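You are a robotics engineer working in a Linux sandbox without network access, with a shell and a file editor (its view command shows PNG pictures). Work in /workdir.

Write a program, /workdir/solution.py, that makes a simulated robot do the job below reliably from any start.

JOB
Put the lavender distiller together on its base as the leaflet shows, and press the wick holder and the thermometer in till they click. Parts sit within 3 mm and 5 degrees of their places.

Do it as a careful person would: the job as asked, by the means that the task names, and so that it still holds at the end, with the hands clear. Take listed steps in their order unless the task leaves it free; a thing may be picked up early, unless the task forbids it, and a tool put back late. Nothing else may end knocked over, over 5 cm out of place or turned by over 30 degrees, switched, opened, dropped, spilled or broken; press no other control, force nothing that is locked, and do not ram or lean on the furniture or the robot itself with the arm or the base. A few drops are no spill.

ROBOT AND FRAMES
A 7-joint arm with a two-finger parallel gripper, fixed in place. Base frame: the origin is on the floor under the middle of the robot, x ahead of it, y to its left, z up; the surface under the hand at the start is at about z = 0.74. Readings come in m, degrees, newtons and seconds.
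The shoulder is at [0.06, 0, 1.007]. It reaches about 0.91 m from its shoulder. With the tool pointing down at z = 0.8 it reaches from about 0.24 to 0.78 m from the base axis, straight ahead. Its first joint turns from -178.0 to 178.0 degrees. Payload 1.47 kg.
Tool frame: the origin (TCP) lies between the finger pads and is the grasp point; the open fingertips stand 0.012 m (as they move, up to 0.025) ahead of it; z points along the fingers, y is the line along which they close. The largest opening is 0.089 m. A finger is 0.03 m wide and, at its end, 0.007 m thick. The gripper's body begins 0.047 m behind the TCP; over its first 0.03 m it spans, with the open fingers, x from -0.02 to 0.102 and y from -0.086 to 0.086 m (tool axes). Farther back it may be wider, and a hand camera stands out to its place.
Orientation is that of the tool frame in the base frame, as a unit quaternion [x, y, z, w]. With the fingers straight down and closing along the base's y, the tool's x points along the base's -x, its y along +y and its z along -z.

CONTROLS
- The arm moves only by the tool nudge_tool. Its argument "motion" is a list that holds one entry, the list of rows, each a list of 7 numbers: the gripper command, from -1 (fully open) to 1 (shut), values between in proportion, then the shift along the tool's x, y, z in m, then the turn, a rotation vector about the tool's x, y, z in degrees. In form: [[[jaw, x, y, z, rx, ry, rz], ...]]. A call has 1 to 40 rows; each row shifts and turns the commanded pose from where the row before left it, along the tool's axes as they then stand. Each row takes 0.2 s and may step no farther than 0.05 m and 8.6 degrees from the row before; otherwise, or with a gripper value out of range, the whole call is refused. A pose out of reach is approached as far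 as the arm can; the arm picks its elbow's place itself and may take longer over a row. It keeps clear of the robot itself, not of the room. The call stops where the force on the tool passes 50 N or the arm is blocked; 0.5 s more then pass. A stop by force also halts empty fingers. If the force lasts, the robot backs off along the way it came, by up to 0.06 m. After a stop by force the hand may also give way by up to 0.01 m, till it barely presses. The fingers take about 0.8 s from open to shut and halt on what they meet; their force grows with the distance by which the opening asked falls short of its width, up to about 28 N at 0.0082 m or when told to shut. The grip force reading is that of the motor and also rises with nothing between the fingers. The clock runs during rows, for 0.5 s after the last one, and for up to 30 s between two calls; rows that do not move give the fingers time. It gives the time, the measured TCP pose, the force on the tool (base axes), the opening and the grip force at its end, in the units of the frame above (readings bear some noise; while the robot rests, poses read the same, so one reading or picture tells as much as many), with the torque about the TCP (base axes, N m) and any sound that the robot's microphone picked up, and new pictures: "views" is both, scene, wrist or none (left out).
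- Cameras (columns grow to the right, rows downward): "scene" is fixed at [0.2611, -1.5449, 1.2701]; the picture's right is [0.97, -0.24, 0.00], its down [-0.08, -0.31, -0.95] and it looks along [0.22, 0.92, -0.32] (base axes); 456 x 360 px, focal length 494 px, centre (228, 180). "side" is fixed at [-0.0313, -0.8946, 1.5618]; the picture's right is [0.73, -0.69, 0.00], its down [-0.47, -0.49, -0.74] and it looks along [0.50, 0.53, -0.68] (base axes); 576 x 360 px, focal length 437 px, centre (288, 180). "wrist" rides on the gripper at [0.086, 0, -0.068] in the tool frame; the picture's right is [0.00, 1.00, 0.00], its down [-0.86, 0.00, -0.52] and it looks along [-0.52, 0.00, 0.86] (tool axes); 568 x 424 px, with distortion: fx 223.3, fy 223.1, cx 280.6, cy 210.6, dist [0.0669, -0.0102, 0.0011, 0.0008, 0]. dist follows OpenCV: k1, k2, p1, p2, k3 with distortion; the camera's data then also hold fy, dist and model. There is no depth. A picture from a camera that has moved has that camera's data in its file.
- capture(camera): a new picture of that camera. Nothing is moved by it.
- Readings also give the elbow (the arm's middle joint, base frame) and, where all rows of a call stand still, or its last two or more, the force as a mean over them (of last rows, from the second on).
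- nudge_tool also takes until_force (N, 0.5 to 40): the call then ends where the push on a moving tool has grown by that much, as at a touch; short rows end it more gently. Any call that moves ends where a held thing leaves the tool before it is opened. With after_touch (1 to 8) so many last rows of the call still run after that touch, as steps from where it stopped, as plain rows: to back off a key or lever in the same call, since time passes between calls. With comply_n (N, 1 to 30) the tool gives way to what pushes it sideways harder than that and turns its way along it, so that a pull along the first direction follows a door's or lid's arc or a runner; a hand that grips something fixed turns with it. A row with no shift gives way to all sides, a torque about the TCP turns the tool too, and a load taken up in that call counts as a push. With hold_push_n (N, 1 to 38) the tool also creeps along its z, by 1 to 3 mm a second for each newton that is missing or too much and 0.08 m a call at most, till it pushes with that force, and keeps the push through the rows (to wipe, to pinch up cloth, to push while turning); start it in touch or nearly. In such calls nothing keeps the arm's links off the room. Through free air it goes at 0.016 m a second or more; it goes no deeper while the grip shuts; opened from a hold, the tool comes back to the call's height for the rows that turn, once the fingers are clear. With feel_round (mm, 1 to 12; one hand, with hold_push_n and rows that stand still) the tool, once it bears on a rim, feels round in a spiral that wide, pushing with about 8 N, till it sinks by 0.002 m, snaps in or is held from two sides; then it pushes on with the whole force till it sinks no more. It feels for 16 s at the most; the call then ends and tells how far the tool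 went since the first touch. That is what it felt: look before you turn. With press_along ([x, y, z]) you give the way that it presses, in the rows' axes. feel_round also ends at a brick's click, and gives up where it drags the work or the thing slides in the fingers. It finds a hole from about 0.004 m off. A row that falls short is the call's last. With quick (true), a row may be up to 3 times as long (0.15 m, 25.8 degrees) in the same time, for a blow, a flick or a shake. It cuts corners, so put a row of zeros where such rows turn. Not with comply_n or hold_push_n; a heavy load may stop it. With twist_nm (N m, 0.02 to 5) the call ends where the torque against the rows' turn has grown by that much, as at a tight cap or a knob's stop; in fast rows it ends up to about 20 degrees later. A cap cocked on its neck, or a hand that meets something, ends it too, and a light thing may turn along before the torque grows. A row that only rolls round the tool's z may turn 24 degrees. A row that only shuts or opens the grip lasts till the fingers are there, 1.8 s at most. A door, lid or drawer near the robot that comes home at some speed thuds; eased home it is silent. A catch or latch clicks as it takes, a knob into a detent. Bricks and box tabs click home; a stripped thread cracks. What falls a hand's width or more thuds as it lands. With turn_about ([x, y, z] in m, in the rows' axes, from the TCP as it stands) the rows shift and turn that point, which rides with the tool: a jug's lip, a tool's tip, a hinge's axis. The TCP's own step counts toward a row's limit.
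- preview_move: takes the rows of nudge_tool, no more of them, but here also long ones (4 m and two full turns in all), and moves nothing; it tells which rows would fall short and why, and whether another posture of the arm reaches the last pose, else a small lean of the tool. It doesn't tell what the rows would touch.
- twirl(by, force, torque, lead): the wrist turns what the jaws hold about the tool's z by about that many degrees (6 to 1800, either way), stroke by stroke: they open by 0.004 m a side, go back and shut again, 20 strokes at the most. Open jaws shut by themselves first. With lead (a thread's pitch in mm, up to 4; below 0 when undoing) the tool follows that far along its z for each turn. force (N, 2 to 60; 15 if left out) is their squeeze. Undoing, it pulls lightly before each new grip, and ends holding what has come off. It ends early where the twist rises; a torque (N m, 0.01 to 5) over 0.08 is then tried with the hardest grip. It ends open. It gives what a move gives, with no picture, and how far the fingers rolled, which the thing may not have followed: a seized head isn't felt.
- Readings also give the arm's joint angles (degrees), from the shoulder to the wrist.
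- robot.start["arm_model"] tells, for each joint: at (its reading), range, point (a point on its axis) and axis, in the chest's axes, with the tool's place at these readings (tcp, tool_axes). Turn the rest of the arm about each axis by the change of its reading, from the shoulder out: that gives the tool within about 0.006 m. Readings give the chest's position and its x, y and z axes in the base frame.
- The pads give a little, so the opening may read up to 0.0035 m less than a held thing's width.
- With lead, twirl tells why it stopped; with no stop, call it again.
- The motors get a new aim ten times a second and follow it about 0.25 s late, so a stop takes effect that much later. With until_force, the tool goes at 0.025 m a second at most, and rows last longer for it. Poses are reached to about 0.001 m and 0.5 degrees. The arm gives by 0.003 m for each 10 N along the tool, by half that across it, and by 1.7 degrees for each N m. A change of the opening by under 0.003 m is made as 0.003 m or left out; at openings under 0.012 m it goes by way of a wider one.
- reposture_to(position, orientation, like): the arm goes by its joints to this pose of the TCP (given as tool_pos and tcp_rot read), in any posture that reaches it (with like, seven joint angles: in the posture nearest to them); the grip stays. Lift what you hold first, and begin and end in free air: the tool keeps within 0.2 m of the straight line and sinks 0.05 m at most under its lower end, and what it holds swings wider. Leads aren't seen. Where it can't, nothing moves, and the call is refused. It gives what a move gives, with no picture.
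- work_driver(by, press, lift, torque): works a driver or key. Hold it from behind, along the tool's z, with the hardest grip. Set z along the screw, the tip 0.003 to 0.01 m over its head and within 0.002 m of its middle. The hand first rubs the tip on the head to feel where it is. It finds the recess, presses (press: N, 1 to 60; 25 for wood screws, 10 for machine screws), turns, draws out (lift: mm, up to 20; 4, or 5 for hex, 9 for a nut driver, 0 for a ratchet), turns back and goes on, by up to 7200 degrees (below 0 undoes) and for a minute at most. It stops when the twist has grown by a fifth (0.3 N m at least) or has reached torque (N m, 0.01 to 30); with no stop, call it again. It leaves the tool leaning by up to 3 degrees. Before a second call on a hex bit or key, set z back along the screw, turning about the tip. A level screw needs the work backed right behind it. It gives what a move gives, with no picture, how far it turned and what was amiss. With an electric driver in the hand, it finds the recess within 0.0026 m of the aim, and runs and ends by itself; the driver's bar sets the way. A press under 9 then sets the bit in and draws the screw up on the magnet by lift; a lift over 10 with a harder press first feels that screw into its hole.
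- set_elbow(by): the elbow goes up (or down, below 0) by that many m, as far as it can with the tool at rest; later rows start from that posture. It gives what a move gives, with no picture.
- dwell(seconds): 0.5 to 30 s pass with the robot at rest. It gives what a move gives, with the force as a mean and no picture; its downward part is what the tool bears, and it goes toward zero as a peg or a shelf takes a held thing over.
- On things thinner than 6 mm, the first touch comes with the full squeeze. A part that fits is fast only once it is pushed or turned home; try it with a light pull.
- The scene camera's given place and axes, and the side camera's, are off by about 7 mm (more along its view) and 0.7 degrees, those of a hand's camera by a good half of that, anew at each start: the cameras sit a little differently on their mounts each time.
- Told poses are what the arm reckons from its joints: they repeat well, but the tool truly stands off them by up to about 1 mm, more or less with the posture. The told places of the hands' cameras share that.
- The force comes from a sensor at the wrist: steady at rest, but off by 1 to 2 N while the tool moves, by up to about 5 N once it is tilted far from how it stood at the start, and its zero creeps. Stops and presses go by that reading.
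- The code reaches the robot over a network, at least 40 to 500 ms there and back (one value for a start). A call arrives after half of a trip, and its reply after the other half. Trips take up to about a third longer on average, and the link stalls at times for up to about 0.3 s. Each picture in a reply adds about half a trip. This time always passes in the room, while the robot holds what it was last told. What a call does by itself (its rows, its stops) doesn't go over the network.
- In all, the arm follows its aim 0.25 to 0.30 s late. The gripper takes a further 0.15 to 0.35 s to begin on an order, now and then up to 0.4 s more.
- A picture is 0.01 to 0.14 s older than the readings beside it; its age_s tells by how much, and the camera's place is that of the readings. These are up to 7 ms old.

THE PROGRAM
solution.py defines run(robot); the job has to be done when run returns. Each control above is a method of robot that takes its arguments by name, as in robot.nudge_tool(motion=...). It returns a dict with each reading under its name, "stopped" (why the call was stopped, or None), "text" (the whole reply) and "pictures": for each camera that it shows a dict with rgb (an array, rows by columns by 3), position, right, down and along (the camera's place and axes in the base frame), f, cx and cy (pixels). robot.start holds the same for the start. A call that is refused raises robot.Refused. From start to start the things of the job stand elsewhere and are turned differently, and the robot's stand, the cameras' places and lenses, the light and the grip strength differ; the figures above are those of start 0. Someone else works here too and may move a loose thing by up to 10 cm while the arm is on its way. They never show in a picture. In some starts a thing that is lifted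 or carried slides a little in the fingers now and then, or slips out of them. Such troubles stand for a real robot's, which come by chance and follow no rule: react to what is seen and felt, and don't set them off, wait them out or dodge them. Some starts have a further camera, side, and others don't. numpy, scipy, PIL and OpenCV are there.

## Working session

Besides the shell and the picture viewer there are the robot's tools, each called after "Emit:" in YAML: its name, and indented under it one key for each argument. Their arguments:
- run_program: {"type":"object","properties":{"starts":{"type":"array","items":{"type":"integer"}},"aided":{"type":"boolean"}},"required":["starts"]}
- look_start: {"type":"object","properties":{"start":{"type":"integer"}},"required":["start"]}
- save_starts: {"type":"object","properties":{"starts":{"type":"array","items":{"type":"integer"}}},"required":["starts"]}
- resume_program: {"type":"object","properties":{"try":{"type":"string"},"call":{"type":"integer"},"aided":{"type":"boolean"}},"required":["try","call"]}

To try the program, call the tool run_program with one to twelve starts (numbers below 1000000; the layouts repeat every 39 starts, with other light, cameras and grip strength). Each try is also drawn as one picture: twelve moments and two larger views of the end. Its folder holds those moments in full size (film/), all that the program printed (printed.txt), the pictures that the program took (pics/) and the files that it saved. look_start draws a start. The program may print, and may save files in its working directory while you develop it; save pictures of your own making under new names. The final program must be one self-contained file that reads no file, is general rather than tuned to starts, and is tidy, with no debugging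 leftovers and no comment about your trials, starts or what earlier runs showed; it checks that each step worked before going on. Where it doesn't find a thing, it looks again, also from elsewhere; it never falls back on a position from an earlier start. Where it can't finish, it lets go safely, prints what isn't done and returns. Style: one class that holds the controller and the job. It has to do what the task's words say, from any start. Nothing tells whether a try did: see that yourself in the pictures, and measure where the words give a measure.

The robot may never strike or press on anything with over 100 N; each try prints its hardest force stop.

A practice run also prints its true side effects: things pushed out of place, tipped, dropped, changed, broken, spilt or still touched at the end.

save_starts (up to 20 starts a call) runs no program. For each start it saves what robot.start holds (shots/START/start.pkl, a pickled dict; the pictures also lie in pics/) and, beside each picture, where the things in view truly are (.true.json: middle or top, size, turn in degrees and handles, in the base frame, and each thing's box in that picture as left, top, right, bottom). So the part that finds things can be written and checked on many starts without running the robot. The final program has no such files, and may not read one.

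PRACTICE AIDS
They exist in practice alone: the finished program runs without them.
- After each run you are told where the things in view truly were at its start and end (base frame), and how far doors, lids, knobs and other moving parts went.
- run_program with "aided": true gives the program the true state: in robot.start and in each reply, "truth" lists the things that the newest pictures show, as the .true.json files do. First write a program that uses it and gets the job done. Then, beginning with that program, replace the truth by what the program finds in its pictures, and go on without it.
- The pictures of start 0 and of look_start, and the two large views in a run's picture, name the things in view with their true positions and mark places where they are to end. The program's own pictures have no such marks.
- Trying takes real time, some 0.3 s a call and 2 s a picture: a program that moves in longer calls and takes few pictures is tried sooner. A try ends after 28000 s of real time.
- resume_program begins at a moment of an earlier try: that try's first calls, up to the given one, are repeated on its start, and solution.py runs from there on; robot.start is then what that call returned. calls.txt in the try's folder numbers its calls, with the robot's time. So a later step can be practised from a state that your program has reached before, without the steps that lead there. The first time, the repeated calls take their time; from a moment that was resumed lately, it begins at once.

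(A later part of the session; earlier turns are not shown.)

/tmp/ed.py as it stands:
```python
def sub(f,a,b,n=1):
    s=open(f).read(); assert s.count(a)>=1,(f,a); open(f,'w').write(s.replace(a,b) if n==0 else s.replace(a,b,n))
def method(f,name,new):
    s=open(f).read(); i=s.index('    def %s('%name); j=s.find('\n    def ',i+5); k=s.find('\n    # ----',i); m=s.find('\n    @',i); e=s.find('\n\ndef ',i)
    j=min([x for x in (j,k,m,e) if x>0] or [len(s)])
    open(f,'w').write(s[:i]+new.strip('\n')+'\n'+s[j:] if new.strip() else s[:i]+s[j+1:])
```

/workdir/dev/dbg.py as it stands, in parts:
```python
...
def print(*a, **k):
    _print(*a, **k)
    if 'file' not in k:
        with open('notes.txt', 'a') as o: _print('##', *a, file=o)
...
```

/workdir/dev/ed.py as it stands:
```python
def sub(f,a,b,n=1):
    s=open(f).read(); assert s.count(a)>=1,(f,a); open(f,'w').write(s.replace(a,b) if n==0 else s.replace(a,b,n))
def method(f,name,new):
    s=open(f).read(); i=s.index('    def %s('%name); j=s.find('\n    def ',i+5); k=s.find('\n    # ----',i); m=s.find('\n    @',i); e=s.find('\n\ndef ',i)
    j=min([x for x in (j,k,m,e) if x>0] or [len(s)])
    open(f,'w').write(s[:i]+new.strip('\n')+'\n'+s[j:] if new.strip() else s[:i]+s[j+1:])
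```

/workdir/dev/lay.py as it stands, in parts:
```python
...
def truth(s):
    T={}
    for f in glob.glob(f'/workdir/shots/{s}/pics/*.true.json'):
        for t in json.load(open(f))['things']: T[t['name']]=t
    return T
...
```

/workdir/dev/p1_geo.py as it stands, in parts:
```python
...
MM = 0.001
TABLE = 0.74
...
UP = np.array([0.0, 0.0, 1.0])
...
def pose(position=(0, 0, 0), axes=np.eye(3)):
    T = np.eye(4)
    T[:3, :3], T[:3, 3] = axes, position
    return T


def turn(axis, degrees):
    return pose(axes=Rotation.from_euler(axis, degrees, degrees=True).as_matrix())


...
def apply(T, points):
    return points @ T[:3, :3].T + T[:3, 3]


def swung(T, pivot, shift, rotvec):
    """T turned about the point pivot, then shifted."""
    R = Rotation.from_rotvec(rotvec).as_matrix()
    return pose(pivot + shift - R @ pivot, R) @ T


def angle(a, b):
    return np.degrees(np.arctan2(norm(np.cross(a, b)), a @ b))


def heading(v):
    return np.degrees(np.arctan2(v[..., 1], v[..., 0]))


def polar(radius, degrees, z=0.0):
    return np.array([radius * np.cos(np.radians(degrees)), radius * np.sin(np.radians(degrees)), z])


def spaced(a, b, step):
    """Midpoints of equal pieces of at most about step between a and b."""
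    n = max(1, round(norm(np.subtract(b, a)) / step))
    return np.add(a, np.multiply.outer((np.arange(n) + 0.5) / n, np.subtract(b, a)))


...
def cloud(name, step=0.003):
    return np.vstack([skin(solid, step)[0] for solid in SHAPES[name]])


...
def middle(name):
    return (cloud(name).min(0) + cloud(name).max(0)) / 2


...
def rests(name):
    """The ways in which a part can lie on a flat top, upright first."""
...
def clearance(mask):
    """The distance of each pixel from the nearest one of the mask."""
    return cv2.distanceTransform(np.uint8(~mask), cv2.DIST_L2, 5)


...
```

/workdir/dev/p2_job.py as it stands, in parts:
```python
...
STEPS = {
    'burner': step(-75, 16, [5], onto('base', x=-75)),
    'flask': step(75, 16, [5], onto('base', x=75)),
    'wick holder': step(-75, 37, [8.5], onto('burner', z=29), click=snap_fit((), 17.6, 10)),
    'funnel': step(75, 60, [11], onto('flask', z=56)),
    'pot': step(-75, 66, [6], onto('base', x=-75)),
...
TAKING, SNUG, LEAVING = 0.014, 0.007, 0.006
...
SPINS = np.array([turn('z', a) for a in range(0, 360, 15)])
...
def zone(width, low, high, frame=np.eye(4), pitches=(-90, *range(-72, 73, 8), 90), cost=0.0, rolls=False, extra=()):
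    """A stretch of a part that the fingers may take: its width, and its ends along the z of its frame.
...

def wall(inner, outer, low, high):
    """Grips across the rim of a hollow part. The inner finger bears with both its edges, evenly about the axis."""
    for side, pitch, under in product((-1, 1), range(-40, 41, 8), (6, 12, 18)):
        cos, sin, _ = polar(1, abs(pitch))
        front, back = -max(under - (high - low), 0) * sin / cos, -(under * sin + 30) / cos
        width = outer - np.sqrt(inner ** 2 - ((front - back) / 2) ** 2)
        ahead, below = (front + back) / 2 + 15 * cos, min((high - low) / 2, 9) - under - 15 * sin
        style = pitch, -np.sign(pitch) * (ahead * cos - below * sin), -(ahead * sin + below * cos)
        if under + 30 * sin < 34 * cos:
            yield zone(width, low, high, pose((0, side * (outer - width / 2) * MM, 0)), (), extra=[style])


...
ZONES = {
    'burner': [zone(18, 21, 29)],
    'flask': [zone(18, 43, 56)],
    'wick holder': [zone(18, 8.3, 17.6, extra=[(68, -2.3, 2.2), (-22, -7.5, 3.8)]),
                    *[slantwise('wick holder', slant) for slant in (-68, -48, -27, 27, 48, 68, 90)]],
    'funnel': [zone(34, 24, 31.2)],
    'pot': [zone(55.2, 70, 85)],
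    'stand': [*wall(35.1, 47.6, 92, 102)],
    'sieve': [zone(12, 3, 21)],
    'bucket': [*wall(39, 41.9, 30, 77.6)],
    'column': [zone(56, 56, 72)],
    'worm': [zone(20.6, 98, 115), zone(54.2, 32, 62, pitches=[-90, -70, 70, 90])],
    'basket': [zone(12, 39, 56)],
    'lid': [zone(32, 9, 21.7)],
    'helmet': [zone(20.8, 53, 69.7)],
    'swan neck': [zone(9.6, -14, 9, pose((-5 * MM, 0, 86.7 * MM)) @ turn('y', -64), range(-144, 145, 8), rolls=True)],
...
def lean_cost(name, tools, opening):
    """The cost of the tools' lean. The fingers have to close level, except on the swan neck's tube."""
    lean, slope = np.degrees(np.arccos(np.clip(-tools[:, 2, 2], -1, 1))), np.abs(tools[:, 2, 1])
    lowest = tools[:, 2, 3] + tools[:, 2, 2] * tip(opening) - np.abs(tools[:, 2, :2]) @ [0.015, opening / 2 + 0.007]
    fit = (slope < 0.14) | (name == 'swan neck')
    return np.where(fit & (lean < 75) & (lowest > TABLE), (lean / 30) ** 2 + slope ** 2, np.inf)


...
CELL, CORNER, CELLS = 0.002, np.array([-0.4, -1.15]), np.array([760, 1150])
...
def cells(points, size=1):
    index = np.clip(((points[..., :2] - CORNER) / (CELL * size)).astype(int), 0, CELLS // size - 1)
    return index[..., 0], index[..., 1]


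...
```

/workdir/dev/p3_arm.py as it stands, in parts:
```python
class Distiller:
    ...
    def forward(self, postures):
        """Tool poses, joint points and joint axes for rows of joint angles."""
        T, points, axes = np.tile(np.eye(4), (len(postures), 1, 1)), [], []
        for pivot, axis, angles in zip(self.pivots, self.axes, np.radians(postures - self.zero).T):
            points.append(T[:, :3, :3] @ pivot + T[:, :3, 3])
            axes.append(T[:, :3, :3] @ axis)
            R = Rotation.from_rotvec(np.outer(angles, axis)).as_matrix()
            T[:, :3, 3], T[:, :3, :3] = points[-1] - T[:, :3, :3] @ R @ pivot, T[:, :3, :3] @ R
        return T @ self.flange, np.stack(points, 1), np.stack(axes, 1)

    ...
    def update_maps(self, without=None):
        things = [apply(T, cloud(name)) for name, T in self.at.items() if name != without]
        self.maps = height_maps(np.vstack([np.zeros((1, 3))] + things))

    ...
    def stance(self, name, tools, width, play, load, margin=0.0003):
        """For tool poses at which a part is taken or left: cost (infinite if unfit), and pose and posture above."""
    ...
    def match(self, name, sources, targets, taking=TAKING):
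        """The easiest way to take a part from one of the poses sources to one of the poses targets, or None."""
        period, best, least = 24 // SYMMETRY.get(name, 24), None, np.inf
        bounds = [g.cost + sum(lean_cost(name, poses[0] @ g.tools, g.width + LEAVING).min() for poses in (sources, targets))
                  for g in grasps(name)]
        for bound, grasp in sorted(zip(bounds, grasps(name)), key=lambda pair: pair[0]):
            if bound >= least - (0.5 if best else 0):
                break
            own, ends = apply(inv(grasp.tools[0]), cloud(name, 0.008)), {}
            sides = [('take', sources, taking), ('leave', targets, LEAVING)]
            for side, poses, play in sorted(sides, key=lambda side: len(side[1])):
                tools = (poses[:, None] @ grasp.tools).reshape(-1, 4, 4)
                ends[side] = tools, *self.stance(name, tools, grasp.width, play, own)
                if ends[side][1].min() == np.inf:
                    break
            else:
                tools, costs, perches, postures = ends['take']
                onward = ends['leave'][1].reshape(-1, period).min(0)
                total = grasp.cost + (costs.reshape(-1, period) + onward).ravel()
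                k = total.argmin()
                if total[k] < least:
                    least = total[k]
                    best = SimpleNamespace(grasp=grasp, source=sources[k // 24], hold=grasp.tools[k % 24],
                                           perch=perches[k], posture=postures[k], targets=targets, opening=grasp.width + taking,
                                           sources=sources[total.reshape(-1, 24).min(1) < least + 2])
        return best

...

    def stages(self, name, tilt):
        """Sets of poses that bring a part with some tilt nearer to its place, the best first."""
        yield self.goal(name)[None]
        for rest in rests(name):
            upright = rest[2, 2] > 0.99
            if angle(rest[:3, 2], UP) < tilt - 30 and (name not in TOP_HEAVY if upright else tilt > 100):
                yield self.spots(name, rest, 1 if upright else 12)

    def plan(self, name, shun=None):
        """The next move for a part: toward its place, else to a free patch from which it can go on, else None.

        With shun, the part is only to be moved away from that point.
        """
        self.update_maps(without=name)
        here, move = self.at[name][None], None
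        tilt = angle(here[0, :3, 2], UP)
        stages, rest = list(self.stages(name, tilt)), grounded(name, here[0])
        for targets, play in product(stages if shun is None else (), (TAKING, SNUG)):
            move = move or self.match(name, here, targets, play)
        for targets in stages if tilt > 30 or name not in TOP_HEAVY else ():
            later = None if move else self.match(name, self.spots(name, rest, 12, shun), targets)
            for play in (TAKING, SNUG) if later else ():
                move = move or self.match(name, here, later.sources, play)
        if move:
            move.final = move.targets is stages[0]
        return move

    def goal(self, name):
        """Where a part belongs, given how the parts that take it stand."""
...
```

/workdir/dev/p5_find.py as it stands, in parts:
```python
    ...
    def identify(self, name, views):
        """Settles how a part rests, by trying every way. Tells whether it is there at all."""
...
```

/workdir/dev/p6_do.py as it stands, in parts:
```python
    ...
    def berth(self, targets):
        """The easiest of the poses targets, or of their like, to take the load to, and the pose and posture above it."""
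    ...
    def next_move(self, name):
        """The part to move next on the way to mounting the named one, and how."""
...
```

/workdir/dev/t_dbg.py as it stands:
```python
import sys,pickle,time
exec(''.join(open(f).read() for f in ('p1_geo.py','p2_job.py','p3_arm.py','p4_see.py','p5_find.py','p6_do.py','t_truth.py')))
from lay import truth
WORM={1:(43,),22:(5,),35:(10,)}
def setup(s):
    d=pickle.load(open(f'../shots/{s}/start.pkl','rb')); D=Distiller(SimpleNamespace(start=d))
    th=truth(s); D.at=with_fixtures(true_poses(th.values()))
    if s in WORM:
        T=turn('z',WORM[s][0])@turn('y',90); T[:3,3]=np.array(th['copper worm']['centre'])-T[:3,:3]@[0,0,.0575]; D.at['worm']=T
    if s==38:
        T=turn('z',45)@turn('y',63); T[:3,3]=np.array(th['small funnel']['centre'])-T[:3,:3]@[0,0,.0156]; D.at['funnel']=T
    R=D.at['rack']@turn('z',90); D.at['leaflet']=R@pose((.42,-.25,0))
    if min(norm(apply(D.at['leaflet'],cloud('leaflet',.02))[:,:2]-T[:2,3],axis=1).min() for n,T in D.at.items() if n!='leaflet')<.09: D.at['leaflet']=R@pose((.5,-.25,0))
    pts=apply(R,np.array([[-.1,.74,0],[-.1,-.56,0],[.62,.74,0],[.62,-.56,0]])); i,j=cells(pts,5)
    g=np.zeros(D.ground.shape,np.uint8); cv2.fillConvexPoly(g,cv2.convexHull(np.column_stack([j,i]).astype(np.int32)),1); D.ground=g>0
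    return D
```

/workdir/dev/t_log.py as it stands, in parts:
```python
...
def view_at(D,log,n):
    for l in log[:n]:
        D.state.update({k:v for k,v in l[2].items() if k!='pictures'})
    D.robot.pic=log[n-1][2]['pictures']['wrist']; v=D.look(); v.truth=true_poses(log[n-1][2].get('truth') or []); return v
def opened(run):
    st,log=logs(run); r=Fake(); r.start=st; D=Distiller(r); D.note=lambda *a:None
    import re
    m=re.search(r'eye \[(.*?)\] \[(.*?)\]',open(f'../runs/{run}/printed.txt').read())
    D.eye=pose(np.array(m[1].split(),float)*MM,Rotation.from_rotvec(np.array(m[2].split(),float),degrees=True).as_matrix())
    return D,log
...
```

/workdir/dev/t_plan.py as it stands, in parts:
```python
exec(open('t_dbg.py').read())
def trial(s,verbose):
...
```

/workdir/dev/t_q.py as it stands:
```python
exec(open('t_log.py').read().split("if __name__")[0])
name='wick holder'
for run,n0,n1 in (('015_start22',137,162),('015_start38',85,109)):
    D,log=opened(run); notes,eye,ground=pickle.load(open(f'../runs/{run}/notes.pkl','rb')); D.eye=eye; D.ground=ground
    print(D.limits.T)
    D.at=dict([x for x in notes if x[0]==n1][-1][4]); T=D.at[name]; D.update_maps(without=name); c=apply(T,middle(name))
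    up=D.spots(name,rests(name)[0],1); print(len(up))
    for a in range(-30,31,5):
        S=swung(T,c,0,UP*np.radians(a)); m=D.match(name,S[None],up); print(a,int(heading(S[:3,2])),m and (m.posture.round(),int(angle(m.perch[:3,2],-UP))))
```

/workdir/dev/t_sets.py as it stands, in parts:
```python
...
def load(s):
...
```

```bash
cd /workdir; sed -n 66,80p runs/015_start22/trace.txt | cut -c1-260; grep -l -i -E "left the tool|slipped|leaves" runs/*/printed.txt runs/*/trace.txt 2>/dev/null; grep -h -E "thud" runs/*/trace.txt | cut -c1-250
```

```text
66 nudge_tool t=145.8 real=3.9 p=[0.3235, -0.2762, 0.8016] w=0.0318 F=[0.1, -0.4, 0.0] q=[-43.9, 1.4, -2.6, 146.8, 0.8, 31.8, -17.2] 6  
67 capture t=0.0 real=1.0 p=None w=None F=None q=None   
68 nudge_tool t=148.6 real=1.8 p=[0.3235, -0.2759, 0.7858] w=0.0318 F=[0.0, -0.3, 0.0] q=[-43.7, 4.0, -2.6, 147.2, 1.1, 28.8, -17.4] 3.5  
69 nudge_tool t=149.9 real=1.1 p=[0.3235, -0.2761, 0.7859] w=0.0166 F=[0.2, -0.4, 0.4] q=[-43.7, 4.0, -2.6, 147.2, 1.1, 28.8, -17.4]   
70 nudge_tool t=151.6 real=2.1 p=[0.3238, -0.2758, 0.8061] w=0.0 F=[0.0, -0.3, 0.1] q=[-43.6, 0.6, -2.8, 146.7, 0.7, 32.7, -17.0]  stopped in row 6: the held thing left the tool; the commanded pose is now the measured one 
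71 nudge_tool t=153.9 real=1.8 p=[0.3231, -0.2753, 0.8946] w=0.0 F=[0.1, -0.5, -0.2] q=[-43.2, -11.3, -3.2, 141.8, -0.4, 49.5, -16.1]   
72 nudge_tool t=155.9 real=1.9 p=[0.3232, -0.2754, 0.8946] w=0.0888 F=[0.0, -0.3, 0.0] q=[-43.2, -11.3, -3.2, 141.7, -0.4, 49.6, -16.2]   
73 reposture_to t=157.6 real=1.6 p=[0.2803, -0.2293, 0.9419] w=0.0888 F=[0.4, 0.0, -0.2] q=[-46.5, -50.3, 0.4, 169.9, 0.6, 35.3, -0.5]   
74 capture t=0.0 real=0.9 p=None w=None F=None q=None   
75 reposture_to t=160.1 real=1.9 p=[0.3663, -0.2565, 0.9464] w=0.0888 F=[0.4, 0.0, -0.1] q=[-35.3, -10.3, -2.2, 131.1, -5.5, 61.7, -58.5]   
76 capture t=0.0 real=1.1 p=None w=None F=None q=None   
77 reposture_to t=162.7 real=2.0 p=[0.3363, -0.2885, 0.9467] w=0.0888 F=[-0.1, -0.3, 0.0] q=[-42.7, -10.1, -3.5, 130.8, -0.6, 61.7, 0.5]   
78 reposture_to t=164.8 real=1.6 p=[0.3041, -0.3176, 0.9471] w=0.0888 F=[-0.1, 0.0, 0.2] q=[-50.0, -10.2, -4.5, 130.9, 4.0, 61.5, 60.2]   
79 capture t=0.0 real=0.8 p=None w=None F=None q=None   
80 reposture_to t=167.8 real=1.5 p=[0.3011, -0.2798, 0.9219] w=0.0888 F=[0.3, -0.2, 0.1] q=[-53.0, -21.9, -2.7, 149.1, 17.8, 46.0, -3.0]   
runs/013_start22/printed.txt
runs/014_start22/printed.txt
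runs/015_start22/printed.txt
runs/013_start22/trace.txt
runs/014_start22/trace.txt
runs/015_start22/trace.txt
833 nudge_tool t=1591.9 real=1.5 p=[0.3686, 0.4754, 0.8739] w=0.0 F=[-0.6, 0.4, 0.1] q=[55.5, 22.8, 1.6, 103.0, -0.5, 52.9, -2.7] 5 stopped in row 3: the held thing left the tool; the commanded pose is now the measured one thud
480 reposture_to t=893.6 real=1.3 p=[0.5193, -0.3376, 1.0273] w=0.0 F=[0.5, -0.1, -0.1] q=[-33.9, 15.9, -3.0, 87.7, 1.0, 73.6, 9.5]  the held thing left the tool; the commanded pose is now the measured one thud
```

```bash
sleep 240; tail -n +15 /tmp/drop.txt
```

```text
pot tilt 101 max 9s X F 40>F X X
pot tilt 127 max 4s F F X X 40>F
pot tilt 180 max 2s X X X X X
stand tilt 77 max 2s X F F X X
stand tilt 180 max 1s X X X X X
sieve tilt 135 max 1s X X X X X
sieve tilt 180 max 1s X X X X X
bucket tilt 89 max 2s X F X F X
bucket tilt 180 max 0s X X X X X
column tilt 89 max 1s F F F F F
column tilt 180 max 2s X X X X X
worm tilt 89 max 1s F 89>F 89>F F F
worm tilt 180 max 1s X X X X X
basket tilt 82 max 0s F F 82>F F F
basket tilt 136 max 1s X X X X X
basket tilt 180 max 1s X X X X X
lid tilt 89 max 1s F F X F F
lid tilt 180 max 0s X X X X X
helmet tilt 61 max 1s X F F F F
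helmet tilt 104 max 1s X F F 61>F F
helmet tilt 130 max 0s X X X X X
helmet tilt 180 max 0s X X X X X
swan neck tilt 88 max 13s F X F X X
swan neck tilt 88 max 5s F F F F F
thermometer tilt 89 max 0s F F 89>F F F
thermometer tilt 180 max 0s X X X X X
```

```bash
cd /workdir/dev; export OMP_NUM_THREADS=1; cat > /tmp/e.py <<'EOF'
exec(open('ed.py').read())
sub('p2_job.py','''def wall(inner''','''def belly(width, low, high):
    """Grips from any side on a wide stretch of a part, for when it has fallen over."""
    middle_ = pose(UP * (low + high) / 2 * MM)
    return SimpleNamespace(width=width * MM, line=spaced(low - high, high - low, 1) / 2 * MM, cost=2.5, frames=SPINS @ middle_,
                           styles=list(product(range(-180, 180, 15), (0, -8, 8), (4, 11))))


def wall(inner''')
sub('p2_job.py',"'burner': [zone(18, 21, 29)],","'burner': [zone(18, 21, 29), belly(43.2, 0, 16)],")
sub('p2_job.py',"'flask': [zone(18, 43, 56)],","'flask': [zone(18, 43, 56), belly(35.6, 0, 30)],")
sub('p2_job.py',"extra=[(68, -2.3, 2.2), (-22, -7.5, 3.8)]),","extra=[(68, -2.3, 2.2), (-22, -7.5, 3.8)]), belly(18, 8.3, 17.6),")
sub('p2_job.py',"'funnel': [zone(34, 24, 31.2)],","'funnel': [zone(34, 24, 31.2), belly(34, 24, 31.2)],")
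sub('p2_job.py',"'pot': [zone(55.2, 70, 85)],","'pot': [zone(55.2, 70, 85), belly(55.2, 70, 85)],")
sub('p2_job.py',"'sieve': [zone(12, 3, 21)],","'sieve': [zone(12, 3, 21), belly(47.6, -1, 3.3)],")
sub('p2_job.py',"'column': [zone(56, 56, 72)],","'column': [zone(56, 56, 72), belly(55.2, 6, 14)],")
sub('p2_job.py',"'basket': [zone(12, 39, 56)],","'basket': [zone(12, 39, 56), belly(36.6, 0, 30)],")
sub('p2_job.py',"'lid': [zone(32, 9, 21.7)],","'lid': [zone(32, 9, 21.7), belly(74.6, 0, 5.5)],")
sub('p2_job.py',"'helmet': [zone(20.8, 53, 69.7)],","'helmet': [zone(20.8, 53, 69.7), belly(76, 24, 31)],")
sub('p3_arm.py','''    def stages(self''','''    def sturdy(self, name, move):
        """Those of a move's sources from which it also works if the part lies turned a little."""
        own, costs = apply(inv(move.hold), cloud(name, 0.008)), 0
        for swing in np.radians((-7, 7)):
            tools = np.vstack([swung(T, T[:3, 3], 0, UP * swing) @ move.grasp.tools for T in move.sources])
            costs = costs + self.stance(name, tools, move.grasp.width, TAKING, own)[0].reshape(-1, 24).min(1)
        return move.sources[costs <= costs.min() + 3]

    def stages(self''')
sub('p3_arm.py','''            for play in (TAKING, SNUG) if later else ():
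                move = move or self.match(name, here, later.sources, play)''','''            for sources, play in product((self.sturdy(name, later), later.sources) if later else (), (TAKING, SNUG)):
                move = move or self.match(name, here, sources, play)''')
sub('p3_arm.py',"min(1) < least + 2]","min(1) < least + 4]")
EOF
python3 /tmp/e.py; cat > t_drop.py <<'EOF'
exec(open('t_dbg.py').read())
names=sys.argv[3:] or list(STEPS)
N=int(sys.argv[1]); top=int(sys.argv[2])
for n in names:
    n=n.replace('_',' ')
    for ri,rest in enumerate(rests(n)):
        res=[];tmax=0; rng=np.random.default_rng(ri)
        if ri==0 or angle(rest[:3,2],UP)>top: continue
        for trial in range(N):
            s=int(rng.integers(39)); D=setup(s)
            for o in STEPS:
                if o==n: break
                D.at[o]=D.goal(o); D.done[o]=None
            old=D.at.pop(n); D.update_maps()
            room=clearance(D.maps.tight>TABLE+.002)*CELL
            for k in range(500):
                f=rng.uniform(0,1); c=(old*f+D.goal(n)*(1-f))[:3,3]+polar(rng.uniform(0,.08+k/3000),rng.uniform(0,360)); c[2]=TABLE
                T=pose(c)@turn('z',rng.uniform(0,360))@rest; gap=room[cells(apply(T,cloud(n,.008)))].min()
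                if gap>.004 and D.ground[cells(c,5)]: break
            D.at[n]=T; out=''
            for k in range(5):
                t=time.process_time()
                try: part,m=D.next_move(n)
                except (Lost,Trouble) as e: out+='X(s%d r%.2f g%d h%d)'%(s,norm(c[:2]-[.06,0]),gap*1e3,(heading(T[:3,2])-heading(c)+180)%360-180); tmax=max(tmax,time.process_time()-t); break
                tmax=max(tmax,time.process_time()-t)
                held=inv(m.hold); D.load=part; D.held=held; D.grasp=m.grasp; D.state['joint angles']=m.posture
                D.at.pop(part); D.update_maps()
                try: g,p,q=D.berth(m.targets)
                except Trouble: out+='B'; break
                D.load=None; D.at[part]=g
                out+='o' if part!=n else 'F' if m.final else '%d>'%angle(g[:3,2],UP)
                if m.final and part==n: break
            res.append(out)
        print(n,'tilt %d'%angle(rest[:3,2],UP),'max %.0fs'%tmax,' '.join(res),flush=True)
EOF
(timeout 560 python3 t_drop.py 6 181 burner flask funnel sieve lid > /tmp/a.txt 2>&1 & timeout 560 python3 t_drop.py 6 110 stand bucket swan_neck pot helmet column worm basket thermometer > /tmp/b.txt 2>&1; wait); cat /tmp/a.txt /tmp/b.txt
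```

```text
burner tilt 89 max 1s 89>0>F 89>0>F 89>0>F o89>0>F 89>0>F 89>0>F
burner tilt 134 max 1s 89>0>F 89>89>0>F 89>89>0>F 89>89>0>F 89>89>0>F 89>0>F
burner tilt 180 max 1s 89>89>0>F 89>89>0>F 89>89>0>F 89>89>0>F 89>89>0>F 89>89>0>F
flask tilt 89 max 0s F F F 89>F 89>F F
flask tilt 109 max 1s 109>F 109>F o109>F 109>F 109>F 109>F
flask tilt 180 max 1s 89>89>F 89>89>F 89>89>F o89>89>F o89>89>F 89>89>F
funnel tilt 62 max 2s F F 62>F F F F
funnel tilt 180 max 1s X(s32 r0.36 g14 h75) X(s10 r0.33 g16 h173) X(s30 r0.37 g8 h110) X(s23 r0.37 g8 h16) X(s28 r0.40 g10 h10) X(s15 r0.58 g19 h-114)
sieve tilt 135 max 2s X(s18 r0.45 g70 h37) X(s19 r0.63 g82 h145) X(s3 r0.52 g37 h-137) X(s1 r0.66 g16 h91) X(s35 r0.53 g7 h131) X(s7 r0.53 g27 h138)
sieve tilt 180 max 1s 135>X(s32 r0.46 g12 h-134) 135>X(s10 r0.57 g24 h128) 135>X(s26 r0.65 g29 h-151) 135>X(s26 r0.64 g72 h142) 135>X(s27 r0.48 g15 h128) 135>X(s34 r0.42 g49 h127)
lid tilt 89 max 1s F X(s19 r0.74 g118 h33) F 89>F F F
lid tilt 180 max 0s X(s32 r0.71 g138 h142) X(s10 r0.62 g168 h174) X(s26 r0.55 g22 h-141) X(s26 r0.51 g27 h120) X(s29 r0.69 g9 h-141) X(s20 r0.66 g119 h170)
stand tilt 77 max 2s F F X(s17 r0.71 g24 h82) X(s30 r0.61 g24 h40) X(s30 r0.64 g58 h-55) X(s32 r0.77 g82 h-76)
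bucket tilt 89 max 3s X(s18 r0.53 g29 h96) F F X(s30 r0.56 g21 h-34) X(s8 r0.66 g23 h41) X(s23 r0.60 g52 h-52)
swan neck tilt 88 max 19s F F F 88>F 88>F F
swan neck tilt 88 max 11s 88>F X(s10 r0.50 g30 h-99) X(s26 r0.67 g86 h-35) F F X(s18 r0.51 g19 h77)
pot tilt 40 max 1s F F F oF F F
pot tilt 58 max 0s F F F F F F
pot tilt 101 max 13s X(s31 r0.61 g48 h-25) F F oF X(s12 r0.72 g30 h-104) X(s34 r0.70 g113 h13)
helmet tilt 61 max 1s 60>F F F F F F
helmet tilt 104 max 1s F F F 60>F F 61>F
column tilt 89 max 1s F F F F 89>F F
worm tilt 89 max 1s F F F F F F
basket tilt 82 max 1s F F F 82>F 82>F F
thermometer tilt 89 max 1s F F 89>F 89>F F F
```

```bash
cd /workdir/dev; export OMP_NUM_THREADS=1; cat > /tmp/e.py <<'EOF'
exec(open('ed.py').read())
sub('p2_job.py',"'stand': [*wall(35.1, 47.6, 92, 102)],","'stand': [*wall(35.1, 47.6, 92, 102), zone(10, 35.8, 47.6, pose(UP * 97 * MM) @ turn('x', 90), [0], cost=3)],")
sub('p2_job.py',"'bucket': [*wall(39, 41.9, 30, 77.6)],","'bucket': [*wall(39, 41.9, 30, 77.6), zone(77.6, 20, 34.5, pose(UP * 38.8 * MM) @ turn('x', 90), [0], cost=3)],")
sub('p2_job.py',"fit = (slope < 0.14) | (name == 'swan neck')","fit = (slope < (0.25 if name == 'stand' else 0.14)) | (name == 'swan neck')")
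EOF
python3 /tmp/e.py; timeout 560 python3 t_drop.py 6 110 stand bucket > /tmp/b.txt 2>&1 &
sed -e "s/D.at\[n\]=T; out=''/D.at[n]=T; out=''; D.update_maps(without=n); sp=D.spots(n,grounded(n,T),12); l=D.match(n,sp,D.goal(n)[None]); print(s,len(sp)\/\/12,l and len(l.sources),bool(D.match(n,T[None],sp))); continue/" t_drop.py > t_q.py; python3 t_q.py 6 100 swan_neck; wait; cat /tmp/b.txt
```

```text
18 13 84 True
19 15 101 True
12 13 86 True
37 16 92 True
34 24 182 True
17 22 154 True
swan neck tilt 88 max 0s 
32 24 191 True
10 19 None True
26 24 None True
26 24 None True
8 19 125 True
18 13 None True
swan neck tilt 88 max 0s 
stand tilt 77 max 13s F F X(s17 r0.71 g24 h82) 77>F 77>F 77>F
bucket tilt 89 max 17s X(s18 r0.53 g29 h96) F F 89>F 89>F 89>F
```

```bash
cd /workdir/dev; export OMP_NUM_THREADS=1; cat > t_q.py <<'EOF'
exec(open('t_log.py').read().split("if __name__")[0])
import re
name='wick holder'
for run in ('015_start22','015_start38','015_start12'):
    D,log=opened(run); notes,eye,ground=pickle.load(open(f'../runs/{run}/notes.pkl','rb')); D.eye=eye; D.ground=ground
    caps=[k+1 for k,l in enumerate(log) if l[0]=='capture']
    for line in open(f'../runs/{run}/notes.txt'):
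        m=re.match(r'(\d+) identify wick',line)
        if not m: continue
        n=int(m[1]); cs=[c for c in caps if c<=n][-4:]
        if log[cs[0]-2][2]['tool_pos'][2]>.83: continue
        views=[view_at(D,log,c) for c in cs]; tr=views[-1].truth[name]
        at=dict([x for x in notes if x[0]>=n and name in x[4]][0][4])
        for vs in (views[:1],views[:2],views):
            D.at=dict(at)
            def note(w,_,*a):
                if w=='identify':
                    f=sorted(a[0],key=lambda f:-f[0]); o=[g for g in f if angle(g[1][:3,2],f[0][1][:3,2])>20][:1]
                    print(run,n,len(vs),[(round(float(g[0]),2),int(heading(g[1][:3,2])),int(angle(g[1][:3,2],UP))) for g in f[:1]+o],end=' ')
            D.note=note; ok=D.identify(name,vs); print(ok,((apply(D.at[name],middle(name))-apply(tr,middle(name)))*1e3),int(heading(tr[:3,2])))
EOF
python3 t_q.py
```

```text
015_start22 162 1 [(0.43, -83, 89), (0.37, 92, 89)] True [-2.2  0.7 -0.8] -179
015_start22 162 2 [(0.53, -93, 89), (0.41, 62, 62)] True [-1.2  0.2 -0.7] -179
015_start22 162 4 [(0.54, -93, 89), (0.47, -89, 64)] True [-1.1  0.5 -1.2] -179
015_start22 186 1 [(0.6, -73, 89), (0.46, 39, 90)] True [-1.4 -0.1 -1.3] -161
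015_start22 186 2 [(0.67, -71, 89), (0.51, 101, 61)] True [-1.3 -0.4 -1.1] -161
015_start22 186 4 [(0.67, -72, 89), (0.49, -68, 63)] True [-1.4 -0.3 -1.3] -161
015_start22 218 1 [(0.53, 108, 0), (0.46, 123, 62)] True [-0.5  0.1 -1.1] 0
015_start22 218 2 [(0.64, 114, 0), (0.4, -70, 179)] True [-0.6 -0.3 -1.3] 0
015_start22 218 4 [(0.69, 114, 0), (0.45, 123, 59)] True [-0.6 -0.5 -1.4] 0
015_start38 109 1 [(0.77, 145, 90), (0.55, 146, 63)] True [ 0.7 -0.8 -0.6] -126
015_start38 109 2 [(0.82, 144, 90), (0.57, -23, 137)] True [ 0.4 -0.7 -0.3] -126
015_start38 109 4 [(0.78, 144, 90), (0.53, -27, 64)] True [ 0.3 -0.6 -0.4] -126
015_start38 134 1 [(0.63, 175, 90), (0.48, -10, 138)] True [ 0.  -1.4 -0.9] -95
015_start38 134 2 [(0.67, 175, 90), (0.47, 10, 138)] True [-0.5 -1.2 -0.5] -95
015_start38 134 4 [(0.68, 175, 89), (0.51, 1, 64)] True [-0.3 -1.2 -0.9] -95
015_start38 165 1 [(0.67, -1, 0), (0.44, 147, 179)] True [-0.5 -1.1 -0.3] 0
015_start38 165 2 [(0.76, -12, 0), (0.44, -178, 137)] True [-1.2 -0.8 -0.7] 0
015_start38 165 4 [(0.83, -9, 0), (0.54, 81, 179)] True [-1.  -0.9 -0.6] 0
015_start12 109 1 [(0.55, 9, 0), (0.4, -130, 179)] True [-1.2 -0.7 -0.8] 0
015_start12 109 2 [(0.72, 6, 0), (0.42, -44, 179)] True [-1.3 -0.8 -0.8] 0
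015_start12 109 4 [(0.79, 5, 0), (0.56, 30, 179)] True [-1.3 -0.7 -0.9] 0
015_start12 157 1 [(0.62, -40, 88), (0.51, -46, 137)] True [-1.9 -0.4 -0.7] -130
015_start12 157 2 [(0.67, -40, 88), (0.57, 137, 62)] True [-1.5 -0.7 -1.1] -130
015_start12 157 4 [(0.69, -40, 89), (0.57, 136, 63)] True [-1.5 -0.7 -1.1] -130
015_start12 188 1 [(0.66, 125, 0), (0.53, 122, 62)] True [-1.2 -0.7 -0.8] 0
015_start12 188 2 [(0.79, 129, 0), (0.48, -75, 179)] True [-1.2 -1.  -0.9] 0
015_start12 188 4 [(0.84, 105, 0), (0.58, 6, 179)] True [-1.2 -0.8 -0.9] 0
```

```bash
cd /workdir; for r in 015_start22 015_start12; do awk '/ load /{n=$1} / refine /{ if ($1==n) print }' runs/$r/notes.txt | grep -v 'refine base' | sed -E 's/moved (\[[^]]*\]) \[[^]]*\]/\1/' | cut -c1-110; grep -E ' (placed|sink) ' runs/$r/notes.txt | grep -v wick | cut -c1-150; done
```

```text
230 refine burner [-0.2  0.   0. ] q 0.83 e 3.0 vs truth [-1.4  0.1 -0.5]
257 refine flask [0.2 0.1 0. ] q 0.81 e 1.7 vs truth [-1.5  0.2 -0.9]
316 refine pot [-0.2 -0.2  0.2] q 0.74 e 2.7 vs truth [-1.  -0.7 -0.3]
336 refine stand [ 0.4  0.1 -0.1] q 0.79 e 0.9 vs truth [-1.8 -0.3 -1.2]
353 refine pot [0.1 0.3 0.1] q 0.64 e 2.5 vs truth [-0.9 -0.4 -0.3]
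384 refine bucket [-0.4  0.2  0.1] q 0.88 e 2.2 vs truth [-1.1  0.5 -0.5]
451 refine column [-0.7 -0.1  0.2] q 0.50 e 2.2 vs truth [-0.8  0.6 -1.5]
471 refine worm [-0.   0.3  0. ] q 0.39 e 2.0 vs truth [-3.   2.1 -0.9]
491 refine column [-0.3  0.1  0.1] q 0.60 e 2.3 vs truth [-1.2  0.6 -1.5]
512 refine helmet [ 0.2  0.1 -0. ] q 0.92 e 1.6 vs truth [-0.7 -0.3 -0.8]
512 refine worm [-0.2  0.  -0. ] q 0.65 e 0.4 vs truth [-3.2  2.1 -0.9]
534 refine swan neck [ 0.1 -0.2  0.1] q 0.78 e 2.5 vs truth [-1.6  0.6 -0.6]
55 sink worm [ 0.5 -0.  -2.2] [-0.2, -0.6, 0.8] [0.05, 0.02, 0.01]
101 sink burner [ 0.8 -0.4 -0. ] [0.5, -0.4, 0.4] [0.06, 0.05, -0.01]
106 placed burner free [ 1.1 -0.2  0.4] tilt 0.4 q 0.77 true [-72.9  -0.3  16.6] tilt 0.0 seen [-74.3  -0.5  16. ]
123 sink flask [ 0.8 -0.4  0.7] [0.2, -0.2, 0.4] [0.04, 0.0, 0.0]
128 placed flask free [ 0.9 -0.3  1.7] tilt 1.1 q 0.70 true [77.  -0.3 17.1] tilt 0.0 seen [75.5 -0.2 16. ]
240 sink None [0.4 0.1 1. ] [0.0, 0.4, 1.0] [-0.07, 0.02, -0.01]
259 sink funnel [ 0.3 -0.2 -0.1] [0.1, 0.1, 1.1] [-0.03, 0.03, -0.01]
264 placed funnel free [-0.7 -0.3  0.1] tilt 0.7 q 0.80 true [75.8 -0.  61. ] tilt 0.0 seen [75.6 -0.2 60. ]
277 sink pot [1.1 0.5 1.3] [0.2, 0.1, -1.9] [-0.02, 0.0, -0.01]
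281 placed pot free [0.9 0.2 0.9] tilt 0.4 q 0.73 true [-73.2   0.6  67.2] tilt 0.0 seen [-73.8   0.3  66. ]
298 sink stand [-0.3 -0.5  0.3] [0.3, 0.3, 0.1] [-0.07, 0.03, -0.01]
303 placed stand free [-0.2 -0.3 -0.2] tilt 0.1 q 0.77 true [77.1  0.1 17. ] tilt 0.0 seen [75.  -0.7 16. ]
318 sink sieve [0.2 0.2 1.2] [-0.2, 0.0, 0.3] [-0.02, -0.05, -0.01]
323 placed sieve free [ 0.9 -0.7  1.8] tilt 0.2 q 0.65 true [-71.    0.1 140.6] tilt 0.0 seen [-72.7   0.4 138.7]
338 sink bucket [ 0.1  0.2 -0.5] [0.0, 0.1, -1.3] [0.02, -0.01, -0.01]
342 placed bucket free [0.  0.4 0.3] tilt 0.3 q 0.69 true [ 76.3  -0.4 112.7] tilt 0.0 seen [ 76.1  -0.4 112. ]
355 sink column [0.9 0.1 0.5] [-0.4, -0.1, 0.4] [-0.04, -0.07, 0.01]
359 placed column free [ 0.4 -0.   0.6] tilt 1.1 q 0.48 true [-72.6  -0.2 143.3] tilt 0.0 seen [-72.1   0.3 142. ]
388 sink worm [-0.7 -0.3 58.3] [-0.6, 0.2, -0.2] [0.03, 0.07, 0.04]
390 sink worm [-0.3  0.1 58.9] [-0.4, 0.0, 0.1] [0.03, 0.09, 0.04]
392 sink worm [ 0.5 -1.1 18.2] [-0.2, -0.3, 0.8] [-0.01, 0.03, 0.03]
394 sink worm [ 0.5 -0.5 17.9] [0.4, -0.5, 0.2] [0.01, 0.0, 0.04]
396 sink worm [ 1.  -0.7 18. ] [0.6, -0.3, 0.4] [-0.01, -0.01, 0.02]
398 sink worm [ 0.8 -0.9 18. ] [0.4, -0.5, 0.3] [-0.01, -0.05, 0.04]
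400 sink worm [ 0.5 -0.5 18.2] [0.3, -0.5, 0.1] [0.02, -0.05, 0.05]
403 sink worm [ 0.3 -1.3 18.5] [-0.1, -0.7, 0.5] [0.0, 0.05, 0.04]
405 sink worm [ 0.3 -0.  18. ] [0.0, -0.5, 0.9] [-0.01, 0.01, 0.03]
407 sink worm [ 0.7 -0.4 18.2] [0.5, -0.4, 0.2] [-0.02, -0.05, 0.03]
409 sink worm [ 0.8 -0.5 18.3] [0.4, -0.4, 0.1] [0.0, -0.03, 0.03]
411 sink worm [ 0.8 -0.4 18.2] [0.5, -0.1, 0.4] [0.01, -0.04, 0.01]
413 sink worm [ 1.4 -0.6 18.2] [0.4, -0.6, 0.2] [0.01, -0.03, 0.05]
415 sink worm [ 0.9 -1.1 18.5] [0.4, -0.6, 0.6] [0.02, -0.03, 0.05]
418 sink worm [ 0.9 -0.4 18.6] [0.3, -0.5, 0.6] [0.0, -0.02, 0.03]
420 sink worm [ 1.  -1.  18.5] [0.6, -0.4, 0.5] [-0.01, -0.03, 0.03]
422 sink worm [ 1.5 -0.5 18.6] [0.1, -0.4, 0.3] [-0.03, 0.0, 0.01]
424 sink worm [-0.3 -0.1 18.6] [0.3, -0.2, 0.6] [0.0, -0.03, 0.03]
426 sink worm [-0.2 -0.6 18.7] [0.3, -0.5, 0.4] [-0.02, -0.04, 0.02]
428 sink worm [-0.2 -1.  18.4] [0.1, -0.2, 0.3] [-0.02, -0.02, 0.01]
430 sink worm [-0.  -0.5 18.2] [0.1, -0.3, 0.3] [-0.02, -0.03, 0.02]
433 sink worm [ 1.5 -0.3  0.5] [0.8, 0.2, 0.0] [0.04, -0.09, 0.03]
437 placed worm free [-1.6 -0.7 -0.1] tilt 1.5 q 0.56 true [76.3 -2.4 99.8] tilt 0.0 seen [73.6 -0.4 99. ]
453 sink basket [-0.  -0.   0.8] [-0.3, -0.6, 0.6] [0.06, -0.07, -0.04]
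457 placed basket free [-0.9  0.3  0.4] tilt 0.7 q 0.72 true [-73.4   1.  167.4] tilt 0.0 seen [-73.7   0.8 166. ]
473 sink lid [-0.2  0.  -1.4] [0.9, -0.7, 1.0] [-0.06, -0.05, 0.03]
478 placed lid free [ 1.7 -0.5 -0.6] tilt 0.2 q 0.69 true [ 76.2  -1.3 184.9] tilt 0.0 seen [ 73.   -0.7 184.3]
493 sink helmet [ 0.5 -0.1  0.8] [-0.3, -0.1, 0.4] [0.02, -0.04, 0.0]
497 placed helmet free [-0.   0.2  0.8] tilt 0.5 q 0.57 true [-73.6   1.1 206.4] tilt 0.0 seen [-74.1   0.5 205.2]
514 sink swan neck [0.6 0.1 2.6] [0.2, -0.5, 0.6] [0.0, 0.06, -0.06]
518 placed swan neck free [ 1.9 -0.6  1.5] tilt 2.0 q 0.80 true [  0.7  -0.1 201.3] tilt 2.0 seen [  0.    0.5 200.2]
536 sink thermometer [ 0.3 -0.2  9.3] [-0.8, -0.1, 1.0] [-0.02, -0.07, 0.0]
544 placed thermometer free [ 0.3 -1.7  0.6] tilt 2.5 q 0.59 true [ 27.7  -0.3 281.4] tilt 1.0 seen [ 26.2  -0.2 280.5]
199 refine burner [ 0.  -0.1  0. ] q 0.83 e 3.3 vs truth [-1.6 -0.3 -0.3]
227 refine flask [-0.2 -0.1  0. ] q 0.90 e 1.4 vs truth [-1.3  0.6 -1.5]
281 refine pot [ 0.  -0.   0.1] q 0.74 e 2.5 vs truth [-1.6  0.4 -0.2]
299 refine stand [ 0.1 -0.3 -0. ] q 0.82 e 0.9 vs truth [-1.6  0.4 -0.6]
318 refine pot [0.5 0.6 0.2] q 0.69 e 2.6 vs truth [-1.1 -0.2 -0.1]
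339 refine bucket [ 0.3 -0.1 -0.1] q 0.79 e 3.0 vs truth [-0.6  0.3 -0.3]
358 refine column [-0.1  0.2  0.1] q 0.65 e 1.5 vs truth [-2.  -0.1 -1. ]
378 refine worm [ 0.1 -0.2  0. ] q 0.63 e 1.8 vs truth [-0.5  0.3 -0.3]
397 refine column [0. 0. 0.] q 0.00 e 2.7 vs truth [-2.  -0.1 -1. ]
417 refine worm [-0.1 -0.  -0. ] q 0.80 e 0.8 vs truth [-0.6  0.3 -0.3]
417 refine helmet [0. 0. 0.] q 0.00 e 1.7 vs truth [-0.8 -0.6 -0.5]
440 refine swan neck [-0.1  0.1 -0. ] q 0.78 e 2.3 vs truth [-1.5 -0.5 -1. ]
49 sink burner [0.7 0.1 0.3] [0.3, 0.2, 0.7] [-0.03, 0.03, 0.0]
54 placed burner free [0.4 0.2 0.3] tilt 0.4 q 0.81 true [-73.4  -1.3  16.5] tilt 0.0 seen [-74.3  -0.4  16. ]
67 sink flask [-0.  -0.6  1.9] [0.4, 0.5, 1.3] [-0.06, 0.06, 0.0]
72 placed flask free [-0.4  0.3  0.1] tilt 1.4 q 0.99 true [75.  -0.8 17.5] tilt 0.0 seen [74.9 -0.1 16. ]
209 sink None [0.3 0.1 1.5] [0.1, -0.1, 0.9] [0.0, 0.02, -0.01]
229 sink funnel [0.2 0.2 1.1] [0.1, 0.2, 1.6] [-0.03, 0.0, -0.01]
234 placed funnel free [0.  0.1 1.4] tilt 0.8 q 0.79 true [75.  -1.6 61.1] tilt 0.0 seen [75.1 -0.3 60. ]
247 sink pot [0.1 0.4 1.2] [0.4, 0.1, -1.0] [0.04, 0.03, -0.02]
251 placed pot free [-0.3  0.6  1.2] tilt 0.5 q 0.74 true [-74.   -0.8  67.2] tilt 0.0 seen [-74.4   0.3  66. ]
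265 sink stand [-0.3 -0.3  0.6] [0.1, 0.1, -0.9] [-0.04, 0.07, -0.01]
269 placed stand free [-0.   0.7  0.7] tilt 0.3 q 0.74 true [76.1 -1.1 17.1] tilt 0.0 seen [74.7  0.3 16. ]
283 sink sieve [ 0.2 -0.2  0.3] [0.0, 0.1, 1.1] [-0.07, 0.03, -0.02]
287 placed sieve free [1.3 0.6 2.3] tilt 1.2 q 0.55 true [-72.3  -0.9 140.4] tilt 0.0 seen [-74.4   0.3 138.7]
301 sink bucket [-0.1  0.4  0.9] [0.2, 0.3, -0.8] [-0.04, 0.06, -0.01]
305 placed bucket free [-0.4  0.9  1.4] tilt 0.4 q 0.76 true [ 76.    0.3 113.2] tilt 0.0 seen [ 75.5   0.5 112. ]
320 sink column [0.4 0.1 1.1] [-0.1, 0.3, 0.8] [-0.02, -0.01, 0.0]
324 placed column free [0.1 0.  0.4] tilt 0.1 q 0.63 true [-72.6  -0.9 143.5] tilt 0.0 seen [-73.9   0.5 142. ]
341 sink worm [0.3 0.2 1.5] [0.4, 0.4, 1.1] [-0.04, 0.09, -0.02]
345 placed worm free [1.4 0.4 3.9] tilt 0.2 q 0.66 true [ 76.9  -0.4 100.2] tilt 0.0 seen [76.8  0.5 99. ]
360 sink basket [0.6 0.2 0.2] [0.0, 0.1, 1.1] [-0.03, 0.05, -0.01]
364 placed basket free [0.5 0.3 1.3] tilt 0.3 q 0.60 true [-72.4  -1.1 167.4] tilt 0.0 seen [-73.2   0.3 166. ]
380 sink lid [-0.5  0.1 -0.1] [0.2, 0.2, 1.3] [-0.08, 0.02, -0.01]
385 placed lid free [-0.7  0.4  0.5] tilt 0.2 q 0.83 true [ 76.8  -0.2 185.2] tilt 0.0 seen [ 76.2   0.8 184.3]
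399 sink helmet [ 0.3 -0.3  0.5] [0.1, 0.4, 1.6] [-0.1, 0.05, -0.03]
403 placed helmet free [0.3 0.  2.3] tilt 0.2 q 0.62 true [-73.1  -0.1 206.4] tilt 0.0 seen [-73.8  -0.3 205.2]
419 sink swan neck [-0.  -0.1  1.3] [0.1, 0.3, 0.8] [0.0, -0.01, -0.02]
423 placed swan neck free [0.  0.3 1. ] tilt 0.9 q 0.77 true [  1.7  -0.1 201.3] tilt 0.0 seen [  1.1   0.7 200.2]
442 sink thermometer [-0.4 -0.   5.6] [0.1, 0.5, 1.6] [-0.08, 0.03, -0.03]
450 placed thermometer free [1.  1.4 3.8] tilt 1.1 q 0.85 true [ 27.1   0.4 281.5] tilt 1.0 seen [ 25.9   0.9 280.5]
```

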